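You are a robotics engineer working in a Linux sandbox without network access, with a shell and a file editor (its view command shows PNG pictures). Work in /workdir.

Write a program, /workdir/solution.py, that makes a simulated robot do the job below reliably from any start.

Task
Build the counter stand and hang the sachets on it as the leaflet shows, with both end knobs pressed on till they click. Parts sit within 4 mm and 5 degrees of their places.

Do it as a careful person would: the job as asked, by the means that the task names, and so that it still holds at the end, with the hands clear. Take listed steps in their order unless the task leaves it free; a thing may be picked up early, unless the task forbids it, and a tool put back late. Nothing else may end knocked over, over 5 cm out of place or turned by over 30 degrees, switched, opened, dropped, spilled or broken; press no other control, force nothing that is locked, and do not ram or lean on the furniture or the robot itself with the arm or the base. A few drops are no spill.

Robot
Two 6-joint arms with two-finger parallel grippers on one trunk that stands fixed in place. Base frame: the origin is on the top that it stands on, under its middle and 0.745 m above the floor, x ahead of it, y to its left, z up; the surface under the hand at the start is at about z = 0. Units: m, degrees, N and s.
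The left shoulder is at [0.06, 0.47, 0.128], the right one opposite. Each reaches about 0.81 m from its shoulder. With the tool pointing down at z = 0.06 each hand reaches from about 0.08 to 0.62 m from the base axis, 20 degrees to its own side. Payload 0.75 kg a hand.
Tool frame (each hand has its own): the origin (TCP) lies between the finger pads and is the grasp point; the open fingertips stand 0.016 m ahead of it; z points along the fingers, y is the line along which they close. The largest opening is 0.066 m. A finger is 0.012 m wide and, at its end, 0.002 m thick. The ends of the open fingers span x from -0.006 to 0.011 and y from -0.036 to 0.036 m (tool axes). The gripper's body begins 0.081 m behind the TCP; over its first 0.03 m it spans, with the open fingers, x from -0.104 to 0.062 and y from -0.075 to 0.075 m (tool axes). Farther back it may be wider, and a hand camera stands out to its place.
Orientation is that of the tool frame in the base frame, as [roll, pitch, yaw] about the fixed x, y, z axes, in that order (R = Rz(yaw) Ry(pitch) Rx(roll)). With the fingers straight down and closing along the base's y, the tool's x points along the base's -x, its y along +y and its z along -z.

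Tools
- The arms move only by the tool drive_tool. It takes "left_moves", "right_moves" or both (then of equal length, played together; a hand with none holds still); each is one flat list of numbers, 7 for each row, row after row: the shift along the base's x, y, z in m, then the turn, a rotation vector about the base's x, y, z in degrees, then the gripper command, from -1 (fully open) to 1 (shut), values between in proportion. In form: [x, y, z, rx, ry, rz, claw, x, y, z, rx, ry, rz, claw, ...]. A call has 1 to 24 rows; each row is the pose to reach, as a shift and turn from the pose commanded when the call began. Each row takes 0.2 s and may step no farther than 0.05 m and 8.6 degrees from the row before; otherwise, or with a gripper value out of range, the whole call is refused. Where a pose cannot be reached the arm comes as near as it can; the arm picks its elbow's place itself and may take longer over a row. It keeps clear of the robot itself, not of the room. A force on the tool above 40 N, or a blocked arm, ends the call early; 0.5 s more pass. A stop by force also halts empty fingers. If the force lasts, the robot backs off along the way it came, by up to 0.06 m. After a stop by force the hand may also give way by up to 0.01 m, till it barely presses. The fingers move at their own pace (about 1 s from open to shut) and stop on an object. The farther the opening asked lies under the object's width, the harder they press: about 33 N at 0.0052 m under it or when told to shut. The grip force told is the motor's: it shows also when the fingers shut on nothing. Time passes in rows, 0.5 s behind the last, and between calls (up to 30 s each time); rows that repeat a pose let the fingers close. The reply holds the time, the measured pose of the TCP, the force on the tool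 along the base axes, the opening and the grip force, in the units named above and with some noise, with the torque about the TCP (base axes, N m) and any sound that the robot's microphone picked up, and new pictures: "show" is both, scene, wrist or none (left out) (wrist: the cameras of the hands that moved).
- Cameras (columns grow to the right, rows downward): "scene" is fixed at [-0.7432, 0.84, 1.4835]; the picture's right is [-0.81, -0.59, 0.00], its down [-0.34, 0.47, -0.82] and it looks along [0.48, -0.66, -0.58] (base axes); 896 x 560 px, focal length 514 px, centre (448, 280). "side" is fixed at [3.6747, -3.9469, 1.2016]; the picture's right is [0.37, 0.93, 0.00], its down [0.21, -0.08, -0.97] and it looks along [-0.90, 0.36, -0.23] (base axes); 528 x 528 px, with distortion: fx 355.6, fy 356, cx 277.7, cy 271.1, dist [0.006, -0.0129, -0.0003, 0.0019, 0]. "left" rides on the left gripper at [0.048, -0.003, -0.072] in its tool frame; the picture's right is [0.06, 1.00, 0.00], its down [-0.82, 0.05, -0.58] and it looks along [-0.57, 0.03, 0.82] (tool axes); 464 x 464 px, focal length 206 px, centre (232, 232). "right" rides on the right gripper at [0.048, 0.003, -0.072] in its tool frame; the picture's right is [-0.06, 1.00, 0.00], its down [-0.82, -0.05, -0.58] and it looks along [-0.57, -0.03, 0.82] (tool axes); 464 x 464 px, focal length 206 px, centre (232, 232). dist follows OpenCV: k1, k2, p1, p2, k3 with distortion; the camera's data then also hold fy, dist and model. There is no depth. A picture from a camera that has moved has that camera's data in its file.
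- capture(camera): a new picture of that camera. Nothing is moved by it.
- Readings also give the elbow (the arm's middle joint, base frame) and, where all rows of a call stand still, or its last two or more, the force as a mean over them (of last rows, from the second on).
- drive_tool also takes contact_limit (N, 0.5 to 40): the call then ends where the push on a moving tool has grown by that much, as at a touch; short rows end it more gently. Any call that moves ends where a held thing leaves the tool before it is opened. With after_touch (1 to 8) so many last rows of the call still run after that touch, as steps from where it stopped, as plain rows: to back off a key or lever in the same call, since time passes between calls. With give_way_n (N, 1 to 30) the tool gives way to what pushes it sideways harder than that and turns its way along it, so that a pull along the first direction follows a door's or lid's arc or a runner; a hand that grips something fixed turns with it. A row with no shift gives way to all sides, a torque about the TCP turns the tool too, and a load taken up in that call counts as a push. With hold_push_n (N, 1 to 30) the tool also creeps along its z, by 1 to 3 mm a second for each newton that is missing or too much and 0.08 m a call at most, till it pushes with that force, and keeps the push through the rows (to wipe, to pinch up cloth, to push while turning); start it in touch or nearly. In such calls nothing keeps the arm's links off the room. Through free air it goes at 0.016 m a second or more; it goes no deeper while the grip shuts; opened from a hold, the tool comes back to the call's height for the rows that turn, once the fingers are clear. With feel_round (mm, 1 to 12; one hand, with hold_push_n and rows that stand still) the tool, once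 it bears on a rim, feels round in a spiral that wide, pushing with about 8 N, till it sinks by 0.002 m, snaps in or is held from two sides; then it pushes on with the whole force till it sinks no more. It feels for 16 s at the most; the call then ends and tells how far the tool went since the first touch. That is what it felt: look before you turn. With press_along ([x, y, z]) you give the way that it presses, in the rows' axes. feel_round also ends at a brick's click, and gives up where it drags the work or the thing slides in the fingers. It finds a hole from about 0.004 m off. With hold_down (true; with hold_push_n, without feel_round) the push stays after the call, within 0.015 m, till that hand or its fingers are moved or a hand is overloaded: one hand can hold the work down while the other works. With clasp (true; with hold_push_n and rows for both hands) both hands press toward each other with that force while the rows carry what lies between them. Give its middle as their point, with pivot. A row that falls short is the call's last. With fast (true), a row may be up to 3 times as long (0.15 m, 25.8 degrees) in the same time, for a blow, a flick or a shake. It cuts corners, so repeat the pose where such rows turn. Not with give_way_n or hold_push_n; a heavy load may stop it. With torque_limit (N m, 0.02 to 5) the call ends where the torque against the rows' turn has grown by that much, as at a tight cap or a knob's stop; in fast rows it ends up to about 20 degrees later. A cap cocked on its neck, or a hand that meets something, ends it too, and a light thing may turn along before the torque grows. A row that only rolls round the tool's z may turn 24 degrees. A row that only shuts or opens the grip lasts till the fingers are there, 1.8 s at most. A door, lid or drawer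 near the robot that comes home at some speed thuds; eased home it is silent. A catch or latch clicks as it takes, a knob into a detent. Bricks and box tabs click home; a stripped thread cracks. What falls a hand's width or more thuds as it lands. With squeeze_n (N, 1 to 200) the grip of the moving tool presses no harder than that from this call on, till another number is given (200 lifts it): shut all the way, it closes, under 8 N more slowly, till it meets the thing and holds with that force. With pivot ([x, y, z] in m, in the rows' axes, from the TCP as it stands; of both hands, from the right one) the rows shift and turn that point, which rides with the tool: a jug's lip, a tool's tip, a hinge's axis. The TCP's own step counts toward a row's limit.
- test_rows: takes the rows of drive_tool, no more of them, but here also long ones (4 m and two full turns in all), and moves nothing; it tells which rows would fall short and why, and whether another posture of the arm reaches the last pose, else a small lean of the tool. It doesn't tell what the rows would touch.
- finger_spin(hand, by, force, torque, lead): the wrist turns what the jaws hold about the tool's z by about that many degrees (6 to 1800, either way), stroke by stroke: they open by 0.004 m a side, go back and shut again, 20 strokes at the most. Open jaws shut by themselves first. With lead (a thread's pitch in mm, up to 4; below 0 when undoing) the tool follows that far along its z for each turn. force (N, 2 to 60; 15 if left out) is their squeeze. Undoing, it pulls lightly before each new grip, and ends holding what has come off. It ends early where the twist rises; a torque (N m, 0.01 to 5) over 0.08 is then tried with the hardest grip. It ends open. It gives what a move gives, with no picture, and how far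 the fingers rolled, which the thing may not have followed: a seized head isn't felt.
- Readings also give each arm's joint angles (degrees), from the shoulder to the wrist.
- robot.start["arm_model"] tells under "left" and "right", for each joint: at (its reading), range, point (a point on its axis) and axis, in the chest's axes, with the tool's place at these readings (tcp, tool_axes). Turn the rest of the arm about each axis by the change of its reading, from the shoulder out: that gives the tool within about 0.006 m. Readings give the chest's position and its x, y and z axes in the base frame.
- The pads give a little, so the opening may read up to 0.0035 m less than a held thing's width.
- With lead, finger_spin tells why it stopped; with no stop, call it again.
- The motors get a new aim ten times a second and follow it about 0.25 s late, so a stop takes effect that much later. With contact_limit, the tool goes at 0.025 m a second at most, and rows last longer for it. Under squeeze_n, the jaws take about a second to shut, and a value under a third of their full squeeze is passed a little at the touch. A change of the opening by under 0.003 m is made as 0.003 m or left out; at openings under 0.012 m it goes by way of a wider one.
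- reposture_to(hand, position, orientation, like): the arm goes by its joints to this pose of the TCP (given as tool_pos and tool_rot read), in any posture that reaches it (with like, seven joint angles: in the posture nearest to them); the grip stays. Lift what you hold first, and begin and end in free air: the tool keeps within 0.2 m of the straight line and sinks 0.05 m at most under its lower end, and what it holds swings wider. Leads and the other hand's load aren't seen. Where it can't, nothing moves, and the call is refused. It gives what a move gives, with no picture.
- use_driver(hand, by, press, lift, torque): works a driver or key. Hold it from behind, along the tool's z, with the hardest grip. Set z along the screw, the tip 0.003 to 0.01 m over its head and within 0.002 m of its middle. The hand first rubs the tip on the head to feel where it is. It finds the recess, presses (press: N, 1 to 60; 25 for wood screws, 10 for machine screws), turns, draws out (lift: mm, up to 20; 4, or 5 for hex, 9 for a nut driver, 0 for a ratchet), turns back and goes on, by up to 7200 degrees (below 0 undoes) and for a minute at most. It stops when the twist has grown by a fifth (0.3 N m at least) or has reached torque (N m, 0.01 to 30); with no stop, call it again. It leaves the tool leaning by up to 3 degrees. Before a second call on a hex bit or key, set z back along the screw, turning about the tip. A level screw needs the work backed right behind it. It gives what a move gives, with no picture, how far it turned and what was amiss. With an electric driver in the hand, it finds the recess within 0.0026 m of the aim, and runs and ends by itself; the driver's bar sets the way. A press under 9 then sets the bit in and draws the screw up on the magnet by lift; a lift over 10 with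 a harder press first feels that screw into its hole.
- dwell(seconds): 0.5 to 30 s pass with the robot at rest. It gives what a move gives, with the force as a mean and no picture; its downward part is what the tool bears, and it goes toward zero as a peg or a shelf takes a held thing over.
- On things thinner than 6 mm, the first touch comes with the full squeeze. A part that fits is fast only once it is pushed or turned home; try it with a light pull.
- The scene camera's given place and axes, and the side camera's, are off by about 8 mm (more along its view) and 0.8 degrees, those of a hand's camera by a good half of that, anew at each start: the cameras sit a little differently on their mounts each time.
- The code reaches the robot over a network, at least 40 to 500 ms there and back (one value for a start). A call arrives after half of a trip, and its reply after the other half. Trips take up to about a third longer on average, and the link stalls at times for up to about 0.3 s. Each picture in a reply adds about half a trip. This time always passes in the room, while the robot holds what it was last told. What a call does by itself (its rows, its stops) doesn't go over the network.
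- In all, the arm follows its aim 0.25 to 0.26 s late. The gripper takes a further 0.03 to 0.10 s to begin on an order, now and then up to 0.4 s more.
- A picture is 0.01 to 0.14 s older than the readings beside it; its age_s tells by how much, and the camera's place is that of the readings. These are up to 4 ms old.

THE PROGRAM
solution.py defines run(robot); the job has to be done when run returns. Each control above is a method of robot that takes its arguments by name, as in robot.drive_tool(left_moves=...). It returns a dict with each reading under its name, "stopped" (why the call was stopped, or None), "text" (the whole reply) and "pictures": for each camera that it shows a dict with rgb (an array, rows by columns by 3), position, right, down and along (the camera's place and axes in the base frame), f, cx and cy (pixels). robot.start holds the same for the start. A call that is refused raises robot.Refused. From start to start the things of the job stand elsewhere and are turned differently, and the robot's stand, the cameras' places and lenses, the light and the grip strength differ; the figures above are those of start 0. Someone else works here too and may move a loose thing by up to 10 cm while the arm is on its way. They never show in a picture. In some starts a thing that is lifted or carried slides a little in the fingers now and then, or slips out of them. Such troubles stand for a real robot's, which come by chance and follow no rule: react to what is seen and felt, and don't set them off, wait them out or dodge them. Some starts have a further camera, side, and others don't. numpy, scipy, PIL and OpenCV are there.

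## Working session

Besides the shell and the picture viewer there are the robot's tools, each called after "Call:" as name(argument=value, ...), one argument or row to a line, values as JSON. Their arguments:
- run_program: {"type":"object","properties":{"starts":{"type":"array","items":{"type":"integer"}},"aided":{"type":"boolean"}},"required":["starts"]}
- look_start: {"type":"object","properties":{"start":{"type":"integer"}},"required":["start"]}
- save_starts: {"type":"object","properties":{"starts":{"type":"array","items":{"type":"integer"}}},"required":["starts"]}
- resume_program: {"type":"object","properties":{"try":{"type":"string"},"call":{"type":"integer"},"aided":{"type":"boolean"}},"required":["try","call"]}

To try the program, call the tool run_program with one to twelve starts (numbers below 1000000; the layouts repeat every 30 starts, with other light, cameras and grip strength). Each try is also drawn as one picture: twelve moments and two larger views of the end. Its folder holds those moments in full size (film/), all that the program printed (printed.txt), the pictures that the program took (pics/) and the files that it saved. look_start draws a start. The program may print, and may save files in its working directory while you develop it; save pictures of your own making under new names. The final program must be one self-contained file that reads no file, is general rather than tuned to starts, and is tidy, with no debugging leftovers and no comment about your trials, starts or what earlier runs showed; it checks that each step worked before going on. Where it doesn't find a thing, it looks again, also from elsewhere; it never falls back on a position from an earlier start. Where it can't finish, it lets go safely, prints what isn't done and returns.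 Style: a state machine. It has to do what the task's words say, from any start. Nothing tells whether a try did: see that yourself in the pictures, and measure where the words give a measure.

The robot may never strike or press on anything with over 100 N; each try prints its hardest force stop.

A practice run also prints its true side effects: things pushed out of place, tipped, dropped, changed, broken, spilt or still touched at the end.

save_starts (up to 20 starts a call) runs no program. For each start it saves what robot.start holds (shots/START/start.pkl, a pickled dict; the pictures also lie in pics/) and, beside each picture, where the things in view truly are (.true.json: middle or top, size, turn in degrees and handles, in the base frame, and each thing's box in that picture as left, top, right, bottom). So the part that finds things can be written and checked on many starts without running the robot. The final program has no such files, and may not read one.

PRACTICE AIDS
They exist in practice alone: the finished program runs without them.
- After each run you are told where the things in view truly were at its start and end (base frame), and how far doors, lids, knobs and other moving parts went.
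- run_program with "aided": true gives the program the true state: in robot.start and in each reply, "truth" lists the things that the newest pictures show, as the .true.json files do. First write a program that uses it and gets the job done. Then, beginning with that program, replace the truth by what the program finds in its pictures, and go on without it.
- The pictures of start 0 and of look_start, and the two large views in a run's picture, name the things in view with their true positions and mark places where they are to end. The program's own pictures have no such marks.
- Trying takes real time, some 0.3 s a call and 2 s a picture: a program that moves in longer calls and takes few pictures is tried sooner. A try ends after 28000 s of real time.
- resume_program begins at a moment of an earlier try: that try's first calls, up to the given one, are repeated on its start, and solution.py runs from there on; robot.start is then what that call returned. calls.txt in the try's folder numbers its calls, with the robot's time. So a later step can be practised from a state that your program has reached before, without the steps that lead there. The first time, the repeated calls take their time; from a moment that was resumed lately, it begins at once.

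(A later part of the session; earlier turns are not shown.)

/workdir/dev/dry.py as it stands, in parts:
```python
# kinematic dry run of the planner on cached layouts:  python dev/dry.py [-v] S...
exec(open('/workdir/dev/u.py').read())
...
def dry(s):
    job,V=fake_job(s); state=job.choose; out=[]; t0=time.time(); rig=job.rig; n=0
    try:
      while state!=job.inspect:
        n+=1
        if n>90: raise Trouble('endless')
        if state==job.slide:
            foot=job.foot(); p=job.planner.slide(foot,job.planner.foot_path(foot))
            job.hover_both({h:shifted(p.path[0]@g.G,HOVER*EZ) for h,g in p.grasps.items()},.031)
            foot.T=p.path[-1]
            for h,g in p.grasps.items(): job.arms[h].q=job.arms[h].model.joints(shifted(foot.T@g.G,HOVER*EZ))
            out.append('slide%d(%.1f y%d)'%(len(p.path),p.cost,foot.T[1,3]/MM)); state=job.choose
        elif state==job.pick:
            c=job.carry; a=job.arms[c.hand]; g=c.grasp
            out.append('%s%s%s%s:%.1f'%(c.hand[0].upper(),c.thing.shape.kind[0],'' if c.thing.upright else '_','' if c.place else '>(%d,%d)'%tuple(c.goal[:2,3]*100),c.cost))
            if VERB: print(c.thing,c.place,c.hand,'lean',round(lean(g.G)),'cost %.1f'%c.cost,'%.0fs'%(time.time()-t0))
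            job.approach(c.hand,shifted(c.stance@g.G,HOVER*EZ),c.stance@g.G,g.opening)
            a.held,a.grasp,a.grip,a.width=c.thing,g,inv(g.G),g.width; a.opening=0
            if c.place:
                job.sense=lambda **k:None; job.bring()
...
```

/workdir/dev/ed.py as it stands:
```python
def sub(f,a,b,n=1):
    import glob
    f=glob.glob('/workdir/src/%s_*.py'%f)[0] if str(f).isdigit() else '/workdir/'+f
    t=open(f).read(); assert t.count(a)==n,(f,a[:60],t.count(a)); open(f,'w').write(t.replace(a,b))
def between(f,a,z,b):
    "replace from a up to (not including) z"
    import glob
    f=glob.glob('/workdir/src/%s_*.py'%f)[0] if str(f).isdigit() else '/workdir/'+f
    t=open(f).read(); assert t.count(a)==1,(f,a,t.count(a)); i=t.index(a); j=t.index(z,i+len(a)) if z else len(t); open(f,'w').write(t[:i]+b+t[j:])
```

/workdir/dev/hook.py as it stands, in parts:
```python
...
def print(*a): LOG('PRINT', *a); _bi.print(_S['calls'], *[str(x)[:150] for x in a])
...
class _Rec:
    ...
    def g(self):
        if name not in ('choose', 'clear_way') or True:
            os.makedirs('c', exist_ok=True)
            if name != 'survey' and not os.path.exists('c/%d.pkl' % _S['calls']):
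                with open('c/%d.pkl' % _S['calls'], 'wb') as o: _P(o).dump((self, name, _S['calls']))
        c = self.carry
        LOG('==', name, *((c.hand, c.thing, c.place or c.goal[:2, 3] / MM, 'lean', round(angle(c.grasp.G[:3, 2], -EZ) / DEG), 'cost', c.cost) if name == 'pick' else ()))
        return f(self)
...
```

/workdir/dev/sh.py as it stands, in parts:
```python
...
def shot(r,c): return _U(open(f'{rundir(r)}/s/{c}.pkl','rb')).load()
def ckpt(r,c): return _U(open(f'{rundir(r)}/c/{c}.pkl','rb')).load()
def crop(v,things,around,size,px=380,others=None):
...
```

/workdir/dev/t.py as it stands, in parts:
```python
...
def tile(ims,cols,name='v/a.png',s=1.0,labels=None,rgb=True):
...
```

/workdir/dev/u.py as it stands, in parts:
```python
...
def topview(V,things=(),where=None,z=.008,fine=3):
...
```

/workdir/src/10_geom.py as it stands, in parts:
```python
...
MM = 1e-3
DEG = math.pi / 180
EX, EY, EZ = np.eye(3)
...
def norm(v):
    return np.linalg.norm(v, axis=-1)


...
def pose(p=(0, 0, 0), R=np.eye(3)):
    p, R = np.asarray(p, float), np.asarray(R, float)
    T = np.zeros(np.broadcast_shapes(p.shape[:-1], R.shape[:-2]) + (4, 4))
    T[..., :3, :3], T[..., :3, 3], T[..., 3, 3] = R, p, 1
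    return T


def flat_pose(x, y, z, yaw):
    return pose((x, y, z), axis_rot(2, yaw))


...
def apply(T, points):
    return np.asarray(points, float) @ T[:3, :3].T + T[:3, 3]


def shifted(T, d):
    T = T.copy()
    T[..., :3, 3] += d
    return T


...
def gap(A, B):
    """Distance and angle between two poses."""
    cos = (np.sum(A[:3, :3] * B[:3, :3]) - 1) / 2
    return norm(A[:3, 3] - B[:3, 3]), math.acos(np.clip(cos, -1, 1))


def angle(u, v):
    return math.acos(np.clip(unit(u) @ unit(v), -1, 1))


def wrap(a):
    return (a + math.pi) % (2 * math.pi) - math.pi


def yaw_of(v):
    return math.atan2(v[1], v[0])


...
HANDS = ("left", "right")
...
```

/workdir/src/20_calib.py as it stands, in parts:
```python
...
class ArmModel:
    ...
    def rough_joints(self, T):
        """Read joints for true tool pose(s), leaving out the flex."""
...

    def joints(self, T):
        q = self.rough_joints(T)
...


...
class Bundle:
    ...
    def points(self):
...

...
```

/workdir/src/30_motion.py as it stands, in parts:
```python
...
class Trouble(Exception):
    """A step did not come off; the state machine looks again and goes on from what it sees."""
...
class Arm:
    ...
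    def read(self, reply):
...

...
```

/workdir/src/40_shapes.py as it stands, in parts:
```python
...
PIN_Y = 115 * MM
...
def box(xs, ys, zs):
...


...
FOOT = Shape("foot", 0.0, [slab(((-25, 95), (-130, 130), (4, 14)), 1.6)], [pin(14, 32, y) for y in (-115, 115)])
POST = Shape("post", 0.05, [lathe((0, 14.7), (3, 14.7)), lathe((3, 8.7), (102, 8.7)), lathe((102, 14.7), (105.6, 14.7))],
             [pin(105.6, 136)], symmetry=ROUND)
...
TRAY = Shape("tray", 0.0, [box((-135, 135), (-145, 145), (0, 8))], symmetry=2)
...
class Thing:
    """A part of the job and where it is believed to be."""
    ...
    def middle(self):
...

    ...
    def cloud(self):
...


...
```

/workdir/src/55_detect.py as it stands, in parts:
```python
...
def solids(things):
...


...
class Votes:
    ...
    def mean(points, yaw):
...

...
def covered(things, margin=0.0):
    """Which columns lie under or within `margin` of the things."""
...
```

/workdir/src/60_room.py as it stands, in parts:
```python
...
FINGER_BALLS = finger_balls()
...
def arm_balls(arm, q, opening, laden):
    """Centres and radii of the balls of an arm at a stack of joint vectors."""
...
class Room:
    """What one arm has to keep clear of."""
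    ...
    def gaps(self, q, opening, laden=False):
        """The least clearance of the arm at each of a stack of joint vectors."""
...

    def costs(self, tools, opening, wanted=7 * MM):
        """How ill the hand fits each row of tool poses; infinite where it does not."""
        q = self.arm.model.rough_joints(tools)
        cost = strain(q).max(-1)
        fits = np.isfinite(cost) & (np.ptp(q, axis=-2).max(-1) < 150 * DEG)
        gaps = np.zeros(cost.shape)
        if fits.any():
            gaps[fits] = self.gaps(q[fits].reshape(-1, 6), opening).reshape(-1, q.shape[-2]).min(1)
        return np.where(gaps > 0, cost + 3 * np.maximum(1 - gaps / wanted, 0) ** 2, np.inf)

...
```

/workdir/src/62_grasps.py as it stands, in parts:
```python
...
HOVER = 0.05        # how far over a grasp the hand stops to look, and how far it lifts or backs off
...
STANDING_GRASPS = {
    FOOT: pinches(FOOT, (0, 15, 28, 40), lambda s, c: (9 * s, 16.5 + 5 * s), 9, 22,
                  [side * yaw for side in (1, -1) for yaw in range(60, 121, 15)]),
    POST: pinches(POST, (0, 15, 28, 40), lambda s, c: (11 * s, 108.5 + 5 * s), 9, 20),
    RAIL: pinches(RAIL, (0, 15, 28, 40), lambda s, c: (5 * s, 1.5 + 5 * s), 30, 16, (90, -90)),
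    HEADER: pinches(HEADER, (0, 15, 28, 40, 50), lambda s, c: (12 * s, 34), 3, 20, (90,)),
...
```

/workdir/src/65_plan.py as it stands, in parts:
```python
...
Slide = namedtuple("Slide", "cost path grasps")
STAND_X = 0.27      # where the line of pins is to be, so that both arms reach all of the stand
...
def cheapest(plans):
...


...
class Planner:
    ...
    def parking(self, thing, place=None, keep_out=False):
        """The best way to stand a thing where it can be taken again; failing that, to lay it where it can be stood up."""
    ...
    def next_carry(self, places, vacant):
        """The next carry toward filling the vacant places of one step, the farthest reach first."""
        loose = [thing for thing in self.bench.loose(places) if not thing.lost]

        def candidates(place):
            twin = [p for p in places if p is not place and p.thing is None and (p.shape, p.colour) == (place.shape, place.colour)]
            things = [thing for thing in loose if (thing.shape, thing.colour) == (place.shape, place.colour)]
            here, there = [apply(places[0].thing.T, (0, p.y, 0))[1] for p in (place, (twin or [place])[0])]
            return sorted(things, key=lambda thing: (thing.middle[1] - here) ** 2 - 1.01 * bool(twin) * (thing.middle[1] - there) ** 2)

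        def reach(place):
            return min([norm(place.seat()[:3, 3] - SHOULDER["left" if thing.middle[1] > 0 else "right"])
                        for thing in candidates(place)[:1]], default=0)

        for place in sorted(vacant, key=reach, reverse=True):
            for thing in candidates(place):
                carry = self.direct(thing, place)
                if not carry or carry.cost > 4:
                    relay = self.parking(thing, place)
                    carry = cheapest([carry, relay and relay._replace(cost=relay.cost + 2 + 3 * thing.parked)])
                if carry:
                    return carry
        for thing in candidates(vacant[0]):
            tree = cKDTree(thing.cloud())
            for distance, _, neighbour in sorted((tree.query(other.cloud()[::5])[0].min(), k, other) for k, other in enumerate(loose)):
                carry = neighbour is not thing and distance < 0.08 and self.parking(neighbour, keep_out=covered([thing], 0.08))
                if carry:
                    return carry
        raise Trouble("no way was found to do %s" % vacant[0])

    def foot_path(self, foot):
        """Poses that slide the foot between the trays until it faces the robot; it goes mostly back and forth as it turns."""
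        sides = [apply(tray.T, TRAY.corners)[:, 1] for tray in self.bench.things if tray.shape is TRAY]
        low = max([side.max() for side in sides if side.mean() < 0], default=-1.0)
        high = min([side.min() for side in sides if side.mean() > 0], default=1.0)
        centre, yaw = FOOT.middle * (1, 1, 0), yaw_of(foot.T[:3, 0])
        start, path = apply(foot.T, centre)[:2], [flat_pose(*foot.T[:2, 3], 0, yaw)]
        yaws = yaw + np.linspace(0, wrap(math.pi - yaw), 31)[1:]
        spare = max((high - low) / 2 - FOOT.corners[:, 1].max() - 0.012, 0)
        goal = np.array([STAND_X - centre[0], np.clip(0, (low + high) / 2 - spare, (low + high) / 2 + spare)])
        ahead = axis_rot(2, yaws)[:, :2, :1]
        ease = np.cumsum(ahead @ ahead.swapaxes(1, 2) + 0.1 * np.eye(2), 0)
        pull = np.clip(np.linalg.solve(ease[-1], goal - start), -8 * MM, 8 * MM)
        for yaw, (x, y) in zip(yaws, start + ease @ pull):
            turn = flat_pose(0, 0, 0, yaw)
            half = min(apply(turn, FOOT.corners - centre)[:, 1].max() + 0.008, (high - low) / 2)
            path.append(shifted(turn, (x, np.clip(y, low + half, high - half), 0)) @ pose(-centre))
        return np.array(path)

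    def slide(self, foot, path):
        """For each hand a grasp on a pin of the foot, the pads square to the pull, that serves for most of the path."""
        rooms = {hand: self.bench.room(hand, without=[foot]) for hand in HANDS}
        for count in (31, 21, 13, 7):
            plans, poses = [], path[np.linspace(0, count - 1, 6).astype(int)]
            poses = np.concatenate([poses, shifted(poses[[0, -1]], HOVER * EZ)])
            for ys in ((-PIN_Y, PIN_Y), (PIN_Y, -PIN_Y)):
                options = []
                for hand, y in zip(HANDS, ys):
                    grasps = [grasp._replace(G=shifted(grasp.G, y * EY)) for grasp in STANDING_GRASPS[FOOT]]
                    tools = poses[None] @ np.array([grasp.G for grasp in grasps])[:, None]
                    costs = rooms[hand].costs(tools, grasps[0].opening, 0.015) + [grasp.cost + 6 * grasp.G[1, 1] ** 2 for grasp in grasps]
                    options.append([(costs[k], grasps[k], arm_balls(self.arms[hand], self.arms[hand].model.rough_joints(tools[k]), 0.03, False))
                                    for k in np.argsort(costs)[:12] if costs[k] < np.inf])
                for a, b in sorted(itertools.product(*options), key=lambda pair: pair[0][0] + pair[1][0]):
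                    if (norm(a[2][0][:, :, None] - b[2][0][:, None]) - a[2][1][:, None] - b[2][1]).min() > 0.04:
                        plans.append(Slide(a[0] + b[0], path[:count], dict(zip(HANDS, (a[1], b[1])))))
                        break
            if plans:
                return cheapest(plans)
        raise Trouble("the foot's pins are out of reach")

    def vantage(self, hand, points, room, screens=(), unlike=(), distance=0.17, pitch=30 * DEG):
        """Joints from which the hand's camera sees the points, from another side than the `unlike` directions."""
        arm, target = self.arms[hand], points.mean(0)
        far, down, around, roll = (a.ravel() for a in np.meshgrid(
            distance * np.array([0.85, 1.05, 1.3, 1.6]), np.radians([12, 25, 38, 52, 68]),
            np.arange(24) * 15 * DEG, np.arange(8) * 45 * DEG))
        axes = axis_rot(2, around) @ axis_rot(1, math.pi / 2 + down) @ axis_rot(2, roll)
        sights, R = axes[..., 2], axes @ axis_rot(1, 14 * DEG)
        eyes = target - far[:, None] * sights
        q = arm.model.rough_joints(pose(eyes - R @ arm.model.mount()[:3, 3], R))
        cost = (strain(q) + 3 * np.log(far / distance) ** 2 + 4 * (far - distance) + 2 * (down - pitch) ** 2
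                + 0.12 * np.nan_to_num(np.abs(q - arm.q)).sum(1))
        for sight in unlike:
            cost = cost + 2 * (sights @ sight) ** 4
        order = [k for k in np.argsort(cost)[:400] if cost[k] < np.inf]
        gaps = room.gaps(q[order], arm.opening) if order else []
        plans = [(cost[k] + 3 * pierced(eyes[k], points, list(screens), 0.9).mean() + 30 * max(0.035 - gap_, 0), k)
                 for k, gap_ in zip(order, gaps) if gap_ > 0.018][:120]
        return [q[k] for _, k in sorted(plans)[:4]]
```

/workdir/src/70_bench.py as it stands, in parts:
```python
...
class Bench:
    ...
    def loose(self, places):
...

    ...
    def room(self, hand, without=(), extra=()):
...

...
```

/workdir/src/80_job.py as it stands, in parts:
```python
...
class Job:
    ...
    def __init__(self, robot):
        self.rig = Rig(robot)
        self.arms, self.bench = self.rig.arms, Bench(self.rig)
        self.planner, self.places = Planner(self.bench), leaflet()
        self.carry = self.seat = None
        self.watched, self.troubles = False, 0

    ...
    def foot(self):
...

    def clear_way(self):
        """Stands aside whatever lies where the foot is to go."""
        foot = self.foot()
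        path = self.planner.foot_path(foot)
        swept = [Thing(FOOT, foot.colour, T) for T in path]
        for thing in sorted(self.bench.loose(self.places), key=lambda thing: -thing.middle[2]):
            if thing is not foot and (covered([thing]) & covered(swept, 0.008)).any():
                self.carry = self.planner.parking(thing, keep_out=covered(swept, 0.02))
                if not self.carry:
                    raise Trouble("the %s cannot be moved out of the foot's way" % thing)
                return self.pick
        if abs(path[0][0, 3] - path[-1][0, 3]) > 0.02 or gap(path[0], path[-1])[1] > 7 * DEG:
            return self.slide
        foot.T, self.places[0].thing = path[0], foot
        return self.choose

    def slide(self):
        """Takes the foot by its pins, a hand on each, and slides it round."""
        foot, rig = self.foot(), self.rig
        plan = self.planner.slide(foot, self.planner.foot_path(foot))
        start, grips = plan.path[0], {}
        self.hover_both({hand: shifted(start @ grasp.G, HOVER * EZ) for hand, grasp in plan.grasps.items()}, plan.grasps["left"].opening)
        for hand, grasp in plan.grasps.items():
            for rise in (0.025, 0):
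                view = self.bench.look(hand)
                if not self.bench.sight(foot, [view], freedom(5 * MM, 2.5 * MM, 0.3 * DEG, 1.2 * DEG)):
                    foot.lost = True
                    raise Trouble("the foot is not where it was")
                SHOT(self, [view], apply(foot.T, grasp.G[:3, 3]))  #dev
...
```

```bash
cd /workdir; cat > /tmp/a.py <<'E'
exec(open('/workdir/dev/sh.py').read())
for c in (38,60,81,98,112):
    job,name,n=ckpt('017_1',c); foot=job.foot(); path=job.planner.foot_path(foot); plan=job.planner.slide(foot,path)
    post=[t for t in job.bench.things if t.shape is POST and t.colour=='black' and t.middle[1]>0][0]
    a=job.arms['left']; room=Room(a,[post.cloud()]); g=plan.grasps['left']
    print(c,'foot',np.round(foot.T[:2,3]/MM),round(yaw_of(foot.T[:3,0])/DEG),'->',np.round(plan.path[-1][:2,3]/MM),round(yaw_of(plan.path[-1][:3,0])/DEG),len(plan.path),'cost %.1f'%plan.cost,'now %d'%(room.gaps(a.q[None],.031)[0]/MM),np.int32(room.gaps(a.model.joints(plan.path[::2]@g.G),.031)/MM).tolist(), [(h,round(angle(g.G[:3,2],-EZ)/DEG),np.round(g.G[:3,0],1).tolist(),round(g.G[1,3],2)) for h,g in plan.grasps.items()])
print(post.middle)
ims=[]
for c in (38,60,81,98,112):
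    D=shot('017_1',c)
    v=D['views'][0]; ims.append(crop(v,[t for t in solids(D['things']) if t.shape in (POST,FOOT)],D['target'],None,300))
tile(ims,5)
E
python /tmp/a.py
```

```text
38 foot [341.  53.] -109 -> [342.  30.] -138 13 cost 5.7 now 44 [44, 43, 32, 22, 15, 9, 2] [('left', 40, [-0.4, 0.7, 0.6], np.float64(-0.12)), ('right', 28, [0.2, -0.9, -0.5], np.float64(0.11))]
60 foot [341.  29.] -138 -> [309.   8.] -166 21 cost 2.1 now 4 [32, 31, 31, 32, 32, 32, 32, 31, 31, 30, 30] [('left', 28, [-0.4, -0.8, 0.5], np.float64(-0.11)), ('right', 0, [0.0, -1.0, 0.0], np.float64(0.12))]
81 foot [311.   3.] -164 -> [306.   2.] -167 7 cost 1.5 now 32 [21, 21, 21, 21] [('left', 28, [0.2, 0.9, -0.5], np.float64(-0.11)), ('right', 0, [-0.0, -1.0, -0.0], np.float64(0.12))]
98 foot [306.  -0.] -166 -> [302.  -0.] -169 7 cost 1.6 now 44 [22, 22, 22, 22] [('left', 28, [0.2, 0.9, -0.5], np.float64(-0.11)), ('right', 0, [0.0, -1.0, 0.0], np.float64(0.12))]
112 foot [304.  -2.] -168 -> [293.  -2.] -173 13 cost 2.6 now 44 [14, 14, 14, 15, 15, 15, 15] [('left', 15, [0.5, 0.8, -0.3], np.float64(-0.12)), ('right', 15, [0.3, -0.9, -0.3], np.float64(0.12))]
[0.258 0.174 0.075]
```

View /workdir/v/a.png

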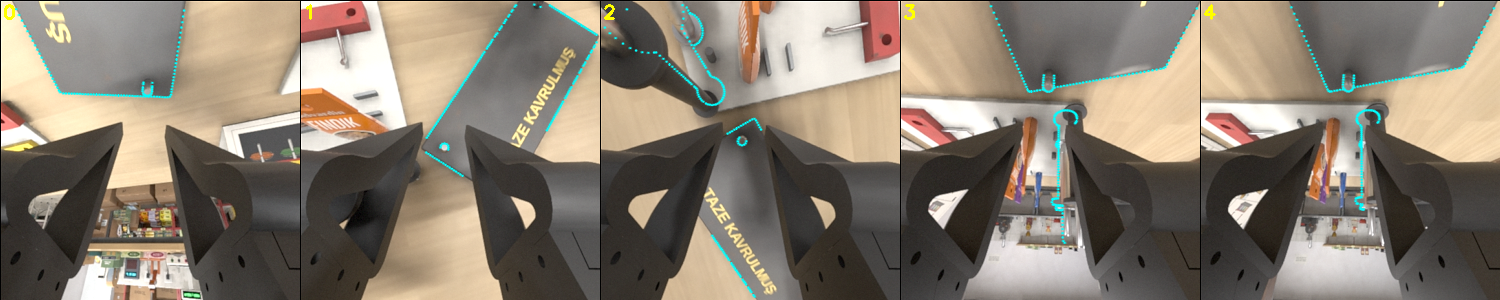

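```bash
cd /workdir; python - <<'E'
exec(open('dev/ed.py').read())
between(65,"    def foot_path(self, foot):","    def vantage",'''    def foot_path(self, foot):
        """Poses that slide the foot between the trays until it faces the robot."""
        sides = [apply(tray.T, TRAY.corners)[:, 1] for tray in self.bench.things if tray.shape is TRAY]
        low = max([side.max() for side in sides if side.mean() < 0], default=-1.0)
        high = min([side.min() for side in sides if side.mean() > 0], default=1.0)
        centre, yaw = FOOT.middle * (1, 1, 0), yaw_of(foot.T[:3, 0])
        start, turn, spare = apply(foot.T, centre), wrap(math.pi - yaw), max((high - low) / 2 - 0.16, 0)
        sideways = np.clip(0, (low + high) / 2 - spare, (low + high) / 2 + spare) - start[1]
        shift = np.array([STAND_X - centre[0] - start[0], np.clip(sideways, -0.05 * abs(turn), 0.05 * abs(turn))])
        path = [flat_pose(*foot.T[:2, 3], 0, yaw)]
        for share in np.linspace(0, 1, int(max(abs(turn) / (6 * DEG), norm(shift) / 0.012)) + 2)[1:]:
            R, (x, y) = flat_pose(0, 0, 0, yaw + share * turn), start[:2] + share * shift
            half = min(apply(R, FOOT.corners - centre)[:, 1].max() + 0.008, (high - low) / 2)
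            path.append(shifted(R, (x, np.clip(y, low + half, high - half), 0)) @ pose(-centre))
        return np.array(path)

    def pin_grasps(self, hand, foot, path, y):
        """Grasps on a pin of the foot, their costs for sliding it as far as each pose of the path, and the arm's balls."""
        arm, room = self.arms[hand], self.bench.room(hand, without=[foot])
        grasps = [grasp._replace(G=shifted(grasp.G, y * EY)) for grasp in STANDING_GRASPS[FOOT]]
        tools = path[None] @ np.array([grasp.G for grasp in grasps])[:, None]
        low, high = (room.costs(shifted(tools, rise * EZ)[:, :, None], grasps[0].opening, 0.025, 7 * MM) for rise in (0, HOVER))
        q = arm.model.rough_joints(tools)
        low[:, 1:][~(np.abs(np.diff(q, axis=1)).max(-1) < 30 * DEG)] = np.inf
        costs = np.maximum(np.maximum.accumulate(low, 1), np.maximum(high, high[:, :1]))
        return grasps, costs + [[grasp.cost + 4 * grasp.G[1, 1] ** 2] for grasp in grasps], q

    def slide(self, foot, path):
        """For each hand a grasp on a pin of the foot, the pads square to the pull, that serves for most of the path."""
        plans = []
        for ys in ((-PIN_Y, PIN_Y), (PIN_Y, -PIN_Y)):
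            options = [self.pin_grasps(hand, foot, path, y) for hand, y in zip(HANDS, ys)]
            costs = options[0][1][:, None] + options[1][1] - 0.7 * np.arange(len(path))
            costs[..., :min(3, len(path) - 1)] = np.inf
            for _ in range(60):
                a, b, end = np.unravel_index(costs.argmin(), costs.shape)
                if costs[a, b, end] == np.inf:
                    break
                (left, radii), (right, _) = (arm_balls(self.arms[hand], q[k, :end + 1], 0.03, False)
                                             for hand, k, (_, _, q) in zip(HANDS, (a, b), options))
                close = (norm(left[:, :, None] - right[:, None]) - radii[:, None] - radii).min((1, 2)) < 0.035
                if not close.any():
                    plans.append(Slide(costs[a, b, end], path[:end + 1], dict(zip(HANDS, (options[0][0][a], options[1][0][b])))))
                    break
                costs[a, b, close.argmax():] = np.inf
        return cheapest(plans)

''')
between(65,"        for thing in candidates(vacant[0]):","    def foot_path",'''        for thing in candidates(vacant[0]):
            carry = self.clearing(thing.cloud(), [other for other in loose if other is not thing], covered([thing], 0.08))
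            if carry:
                return carry
        raise Trouble("no way was found to do %s" % vacant[0])

    def clearing(self, points, things, keep_out):
        """A carry that takes the nearest of the things away from the points."""
        tree = cKDTree(points)
        for distance, _, thing in sorted((tree.query(thing.cloud()[::5])[0].min(), k, thing) for k, thing in enumerate(things)):
            carry = distance < 0.08 and self.parking(thing, keep_out=keep_out)
            if carry:
                return carry
        return None

''')
sub(60,"def costs(self, tools, opening, wanted=7 * MM):","def costs(self, tools, opening, wanted=7 * MM, least=0.0):")
sub(60,"np.where(gaps > 0, cost + 3","np.where(gaps > least, cost + 3")
between(80,"    def clear_way(self):","        start, grips = plan.path[0], {}",'''    def clear_way(self):
        """Stands aside whatever is in the way of turning the foot to the robot, until it faces it."""
        foot = self.foot()
        path = self.planner.foot_path(foot)
        distance, turn = abs(path[0][0, 3] - path[-1][0, 3]), gap(path[0], path[-1])[1]
        swept = [Thing(FOOT, foot.colour, T) for T in path]
        others = sorted([thing for thing in self.bench.loose(self.places) if thing is not foot], key=lambda thing: -thing.middle[2])
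        for thing in others:
            if (covered([thing]) & covered(swept, 0.008)).any():
                self.carry = self.planner.parking(thing, keep_out=covered(swept, 0.03))
                if self.carry:
                    return self.pick
        if distance > 0.02 or turn > 8 * DEG:
            self.sliding = self.planner.slide(foot, path)
            if self.sliding:
                return self.slide
        if distance > 0.045 or turn > 20 * DEG:
            pins = np.vstack([apply(T, box([0], (-PIN_Y, PIN_Y), (0.04, 0.08, 0.12))) for T in path[:5]])
            self.carry = self.planner.clearing(pins, others, covered(swept, 0.08))
            if self.carry:
                return self.pick
        foot.T, self.places[0].thing = path[0], foot
        return self.choose

    def slide(self):
        """Takes the foot by its pins, a hand on each, and slides it round."""
        foot, rig, plan = self.foot(), self.rig, self.sliding
''')
sub(80,"self.carry = self.seat = None","self.carry = self.seat = self.sliding = None")
sub('dev/dry.py',"foot=job.foot(); p=job.planner.slide(foot,job.planner.foot_path(foot))","foot=job.foot(); p=job.sliding")
sub('dev/dry.py',"out.append('slide%d(%.1f y%d)'%(len(p.path),p.cost,foot.T[1,3]/MM))","out.append('slide%d(%.1f %d,%d,%d)'%(len(p.path),p.cost+.7*(len(p.path)-1),*foot.T[:2,3]/MM,yaw_of(-foot.T[:3,0])/DEG))")
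sub('dev/dry.py',"        if n>90:","        if '-f' in sys.argv and job.places[0].thing: break\n        if n>90:")
E
grep -n "def ground_map" -A12 src/55_detect.py; grep -n "def covered" -A12 src/55_detect.py; grep -n "def rough_joints" -B12 -A14 src/20_calib.py
(timeout 560 python dev/dry.py -f $(seq 0 14) > /tmp/dryk.txt 2>&1 &) ; timeout 560 python dev/dry.py -f $(seq 15 29) > /tmp/dryt.txt 2>&1; sleep 8; cat /tmp/dryk.txt /tmp/dryt.txt | cut -c1-250
```

```text
178:def ground_map(things):
179-    return TRAY_TOP * covered([thing for thing in things if thing.shape is TRAY])
180-
181-
182-def on_map(grid, points):
183-    cells = np.clip(cell_of(points)[..., :2], 0, GRID_SIZE[:2] - 1)
184-    return grid[cells[..., 0], cells[..., 1]]
185-
186-
187-def plausible(thing, where, ground):
188-    """Whether the thing lies on the bench, neither sunk into it nor afloat."""
189-    cloud = thing.cloud()[::3]
190-    height = np.percentile(cloud[:, 2] - on_map(ground, cloud), 2)
273:def covered(things, margin=0.0):
274-    """Which columns lie under or within `margin` of the things."""
275-    mask = np.zeros(GRID_SIZE[:2], np.uint8)
276-    for thing in things:
277-        corners = (apply(thing.T, thing.shape.corners)[:, :2] - GRID_LOW[:2]) / CELL
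278-        cv2.fillConvexPoly(mask, cv2.convexHull(np.rint(corners[:, ::-1]).astype(np.int32)), 1)
279-    return cv2.dilate(mask, disc(margin)) > 0
280-
281-
282-def worktop(votes, things):
283-    """The columns over the bench top and the trays, where loose things can be."""
284-    bare = (votes.share("wood")[..., 0] > 0.4) | covered(things, CELL) | ROBOT_FEET
285-    bare = cv2.morphologyEx(bare.astype(np.uint8), cv2.MORPH_OPEN, disc(0.008))
30-
31-    def tool(self, q, params=None):
32-        """True tool pose at read joints q."""
33-        params = self.params if params is None else params
34-        return self.base(params) @ fk(self.hand, q + self.offsets(q, params))
35-
36-    def limbs(self, q):
37-        """True elbow, wrist and tool pose at read joints q."""
38-        elbow, wrist, _, tool = chain(self.hand, q + self.params[self.OFFSET])
39-        base = self.base(self.params)
40-        return apply(base, elbow), apply(base, wrist), base @ tool
41-
42:    def rough_joints(self, T):
43-        """Read joints for true tool pose(s), leaving out the flex."""
44-        return ik(self.hand, inv(self.base(self.params)) @ T) - self.params[self.OFFSET]
45-
46-    def joints(self, T):
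47-        q = self.rough_joints(T)
48-        return q + self.params[self.OFFSET] - self.offsets(q, self.params)
49-
50-
51-class View:
52-    """One picture from a hand camera with the arm's state when it was taken."""
53-
54-    def __init__(self, model, picture, width):
55-        self.model, self.hand, self.width = model, model.hand, width
56-        self.rgb = np.ascontiguousarray(picture["rgb"])
0 n2 35s cpu5 Ls_>(9,13):0.6 Rs_>(8,-17):3.2
1 n0 6s cpu2
2 n2 30s cpu3 Rs>(18,-32):0.1 slide12(2.8 287,-93,11)
3 n1 21s cpu2 Ls_>(12,21):0.7
4 n3 46s cpu3 Ls_>(8,9):0.4 slide6(2.4 284,-30,-46) slide9(1.7 270,6,0)
5 n3 32s cpu17 Ls>(16,21):0.0 Rs>(15,-32):0.0 Lr>(38,47):0.1
6 n0 6s cpu2
7 n1 20s cpu2 Rp_>(8,10):0.4
8 n0 6s cpu3
9 n3 37s cpu7 slide7(2.9 330,-81,-58) Rp>(12,-30):0.0 Rs>(7,-25):0.0
10 n0 6s cpu2
11 n5 69s cpu7 Rp_>(6,-21):0.4 slide5(1.6 314,-129,-85) Lp_>(9,6):0.8 slide14(4.2 279,-112,-11) slide3(0.4 270,-107,0)
15 n3 50s cpu6 Rs_>(13,10):2.0 slide4(2.2 320,-128,-79) slide15(4.7 270,-104,0)
16 n2 27s cpu2 Lp>(17,20):0.0 Lp_>(8,-16):0.3
17 n2 35s cpu2 Lp_>(8,-11):0.3 slide14(1.6 270,-2,0)
18 n2 28s cpu5 Rp>(12,-31):0.0 Lr>(31,51):1.5
19 n1 21s cpu3 Ls_>(40,9):0.3
20 n2 29s cpu2 Rs>(18,-27):0.0 Rs_>(11,-25):1.1
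21 n3 38s cpu7 Lp_>(8,7):0.3 Rk>(8,-23):0.1 Rs>(18,-37):0.0
22 n2 34s cpu3 Rp_>(8,-17):0.3 Ls_>(17,12):0.9
23 n1 19s cpu2 Rk_>(16,-32):1.3
24 n0 6s cpu1
25 n1 15s cpu4 Rk>(11,-24):0.0
26 n0 6s cpu3
27 n1 14s cpu4 Lp>(17,31):0.0
28 n3 53s cpu5 Rs_>(12,-25):0.6 Rs_>(37,6):0.6 slide17(0.4 270,-53,0)
29 n1 13s cpu7 Lp>(8,20):0.0
```

```bash
cd /workdir; tail -3 /tmp/dryk.txt | cut -c1-200; python - <<'E'
exec(open('dev/ed.py').read())
between(65,"        return grasps, costs + [[grasp.cost","    def vantage",'''        return [(grasp, cost + grasp.cost + 4 * grasp.G[1, 1] ** 2, arm_balls(arm, joints, 0.03, False))
                for grasp, cost, joints in zip(grasps, costs, q) if cost[1] < np.inf]

    def slide(self, foot, path):
        """For each hand a grasp on a pin of the foot, the pads square to the pull, that serves for most of the path."""
        plans, bulk = [], slice(2 * len(FINGER_BALLS), None)
        for ys in ((-PIN_Y, PIN_Y), (PIN_Y, -PIN_Y)):
            options = [self.pin_grasps(hand, foot, path, y) for hand, y in zip(HANDS, ys)]
            for (a, a_cost, (a_balls, radii)), (b, b_cost, (b_balls, _)) in itertools.product(*options):
                apart = norm(a_balls[:, bulk, None] - b_balls[:, None, bulk]) - radii[bulk, None] - radii[bulk]
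                costs = a_cost + b_cost - 0.7 * np.arange(len(path))
                costs[~np.logical_and.accumulate(apart.min((1, 2)) > 0.03)] = np.inf
                costs[:min(3, len(path) - 1)] = np.inf
                plans.append(Slide(costs.min(), path[:costs.argmin() + 1], dict(zip(HANDS, (a, b)))))
        return cheapest(plans)

''')
E
cat > dev/par.sh <<'E'
#!/bin/sh
# sh dev/par.sh "flags" S... : dry runs on two cores
cd /workdir; f="$1"; shift
echo "$@" | tr ' ' '\n' | timeout 575 xargs -P2 -n2 python dev/dry.py $f 2>&1 | sort -n -s | cut -c1-260
E
sh dev/par.sh -f $(seq 0 29)
```

```text
12 n2 8s cpu8 Lp_>(11,14):0.4 ## no clear way was found for the left hand
13 n3 56s cpu4 Ls_>(8,10):2.3 Rs_>(16,-22):0.7 slide14(2.1 270,-5,0)
14 n2 32s cpu5 slide6(3.4 327,-108,-50) Rp>(17,-36):0.0
0 n3 58s cpu12 Ls_>(9,13):0.6 Rs_>(8,-17):3.2 slide18(3.9 270,-55,0)
1 n2 38s cpu9 slide13(3.0 294,8,41) slide5(2.0 282,0,17)
2 n2 31s cpu5 Rs>(18,-32):0.1 slide12(2.1 287,-93,11)
3 n3 51s cpu6 Ls_>(12,21):0.7 slide10(2.4 334,33,57) slide10(2.1 277,13,5)
4 n3 46s cpu4 Ls_>(8,9):0.4 slide6(2.4 284,-30,-46) slide9(1.7 270,6,0)
5 n2 35s cpu10 slide17(2.9 303,-20,76) slide13(2.1 274,-52,5)
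6 n2 35s cpu5 slide12(4.0 320,-73,35) slide6(1.8 279,-89,5)
7 n3 50s cpu6 Rp_>(8,10):0.4 slide8(3.3 321,-44,-47) slide9(1.8 270,-6,0)
8 n1 21s cpu5 slide19(2.8 270,-6,0)
9 n3 49s cpu5 slide7(2.9 330,-81,-58) slide7(2.2 298,-60,-23) slide4(1.7 277,-49,-5)
10 n1 37s cpu5 ## the hands are in each other's way
11 n5 67s cpu8 Rp_>(6,-21):0.4 slide5(1.6 314,-129,-85) Lp_>(9,6):0.8 slide14(4.0 279,-112,-11) slide3(0.4 270,-107,0)
12 n2 8s cpu8 Lp_>(11,14):0.4 ## no clear way was found for the left hand
13 n3 56s cpu5 Ls_>(8,10):2.3 Rs_>(16,-22):0.7 slide14(2.1 270,-5,0)
14 n4 59s cpu6 slide6(3.4 327,-108,-50) slide4(1.9 311,-109,-33) slide5(2.0 285,-101,-11) slide3(3.6 270,-97,0)
15 n3 50s cpu6 Rs_>(13,10):2.0 slide4(2.2 320,-128,-79) slide15(4.5 270,-104,0)
16 n2 27s cpu2 Lp>(17,20):0.0 Lp_>(8,-16):0.3
17 n2 35s cpu3 Lp_>(8,-11):0.3 slide14(1.6 270,-2,0)
18 n2 31s cpu2 slide10(2.4 274,-62,-11) slide3(0.7 270,-51,0)
19 n2 33s cpu5 Ls_>(40,9):0.3 slide16(1.8 270,-7,0)
20 n2 29s cpu2 Rs>(18,-27):0.0 Rs_>(11,-25):1.1
21 n2 33s cpu3 Lp_>(8,7):0.3 slide12(1.7 270,-2,0)
22 n3 45s cpu4 Rp_>(8,-17):0.3 Ls_>(17,12):0.9 slide13(0.8 281,-100,5)
23 n1 19s cpu2 Rk_>(16,-32):1.3
24 n0 6s cpu1
25 n1 19s cpu2 slide16(2.0 270,100,0)
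26 n2 40s cpu7 slide12(3.3 300,29,46) slide9(1.7 270,5,0)
27 n2 40s cpu4 slide6(3.6 330,49,39) slide8(1.8 270,41,0)
28 n3 53s cpu6 Rs_>(12,-25):0.6 Rs_>(37,6):0.6 slide17(0.4 270,-53,0)
29 n1 23s cpu4 slide17(3.4 270,-44,0)
```

```bash
cd /workdir; cat > /tmp/a.py <<'E'
import sys; sys.argv+=['-f']
exec(open('/workdir/dev/dry.py').read().split('if "-k" in')[0])
ims=[]
for s in (16,20,23,24,10,12):
    job,V=dry(s); foot=job.foot(); path=job.planner.foot_path(foot)
    print('  foot',np.round(foot.T[:2,3]/MM),round(yaw_of(foot.T[:3,0])/DEG),[(h[0],np.int32(apply(foot.T,(0,y,0))[:2]/MM).tolist(),len(job.planner.pin_grasps(h,foot,path,y))) for y in (-PIN_Y,PIN_Y) for h in HANDS])
    ims.append(topview(V,job.bench.things,job.bench.where,fine=2))
tile(ims,3)
E
python /tmp/a.py
```

```text
16 n2 27s cpu2 Lp>(17,20):0.0 Lp_>(8,-16):0.3
  foot [ 374. -140.] 112 [('l', [480, -97], 0), ('r', [480, -97], 43), ('l', [267, -183], 0), ('r', [267, -183], 62)]
20 n2 29s cpu2 Rs>(18,-27):0.0 Rs_>(11,-25):1.1
  foot [ 442. -159.] 93 [('l', [556, -153], 0), ('r', [556, -153], 27), ('l', [326, -165], 0), ('r', [326, -165], 71)]
23 n1 19s cpu2 Rk_>(16,-32):1.3
  foot [ 359. -122.] 97 [('l', [473, -106], 0), ('r', [473, -106], 45), ('l', [245, -136], 2), ('r', [245, -136], 77)]
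24 n0 6s cpu1
  foot [ 423. -199.] 99 [('l', [536, -180], 0), ('r', [536, -180], 43), ('l', [308, -217], 0), ('r', [308, -217], 68)]
10 n1 37s cpu5 ## the hands are in each other's way
  foot [325.  28.] 69 [('l', [432, -13], 26), ('r', [432, -13], 18), ('l', [217, 68], 76), ('r', [217, 68], 60)]
12 n2 8s cpu8 Lp_>(11,14):0.4 ## no clear way was found for the left hand
  foot [258. -47.] -68 [('l', [152, -90], 53), ('r', [152, -90], 73), ('l', [364, -2], 54), ('r', [364, -2], 48)]
```

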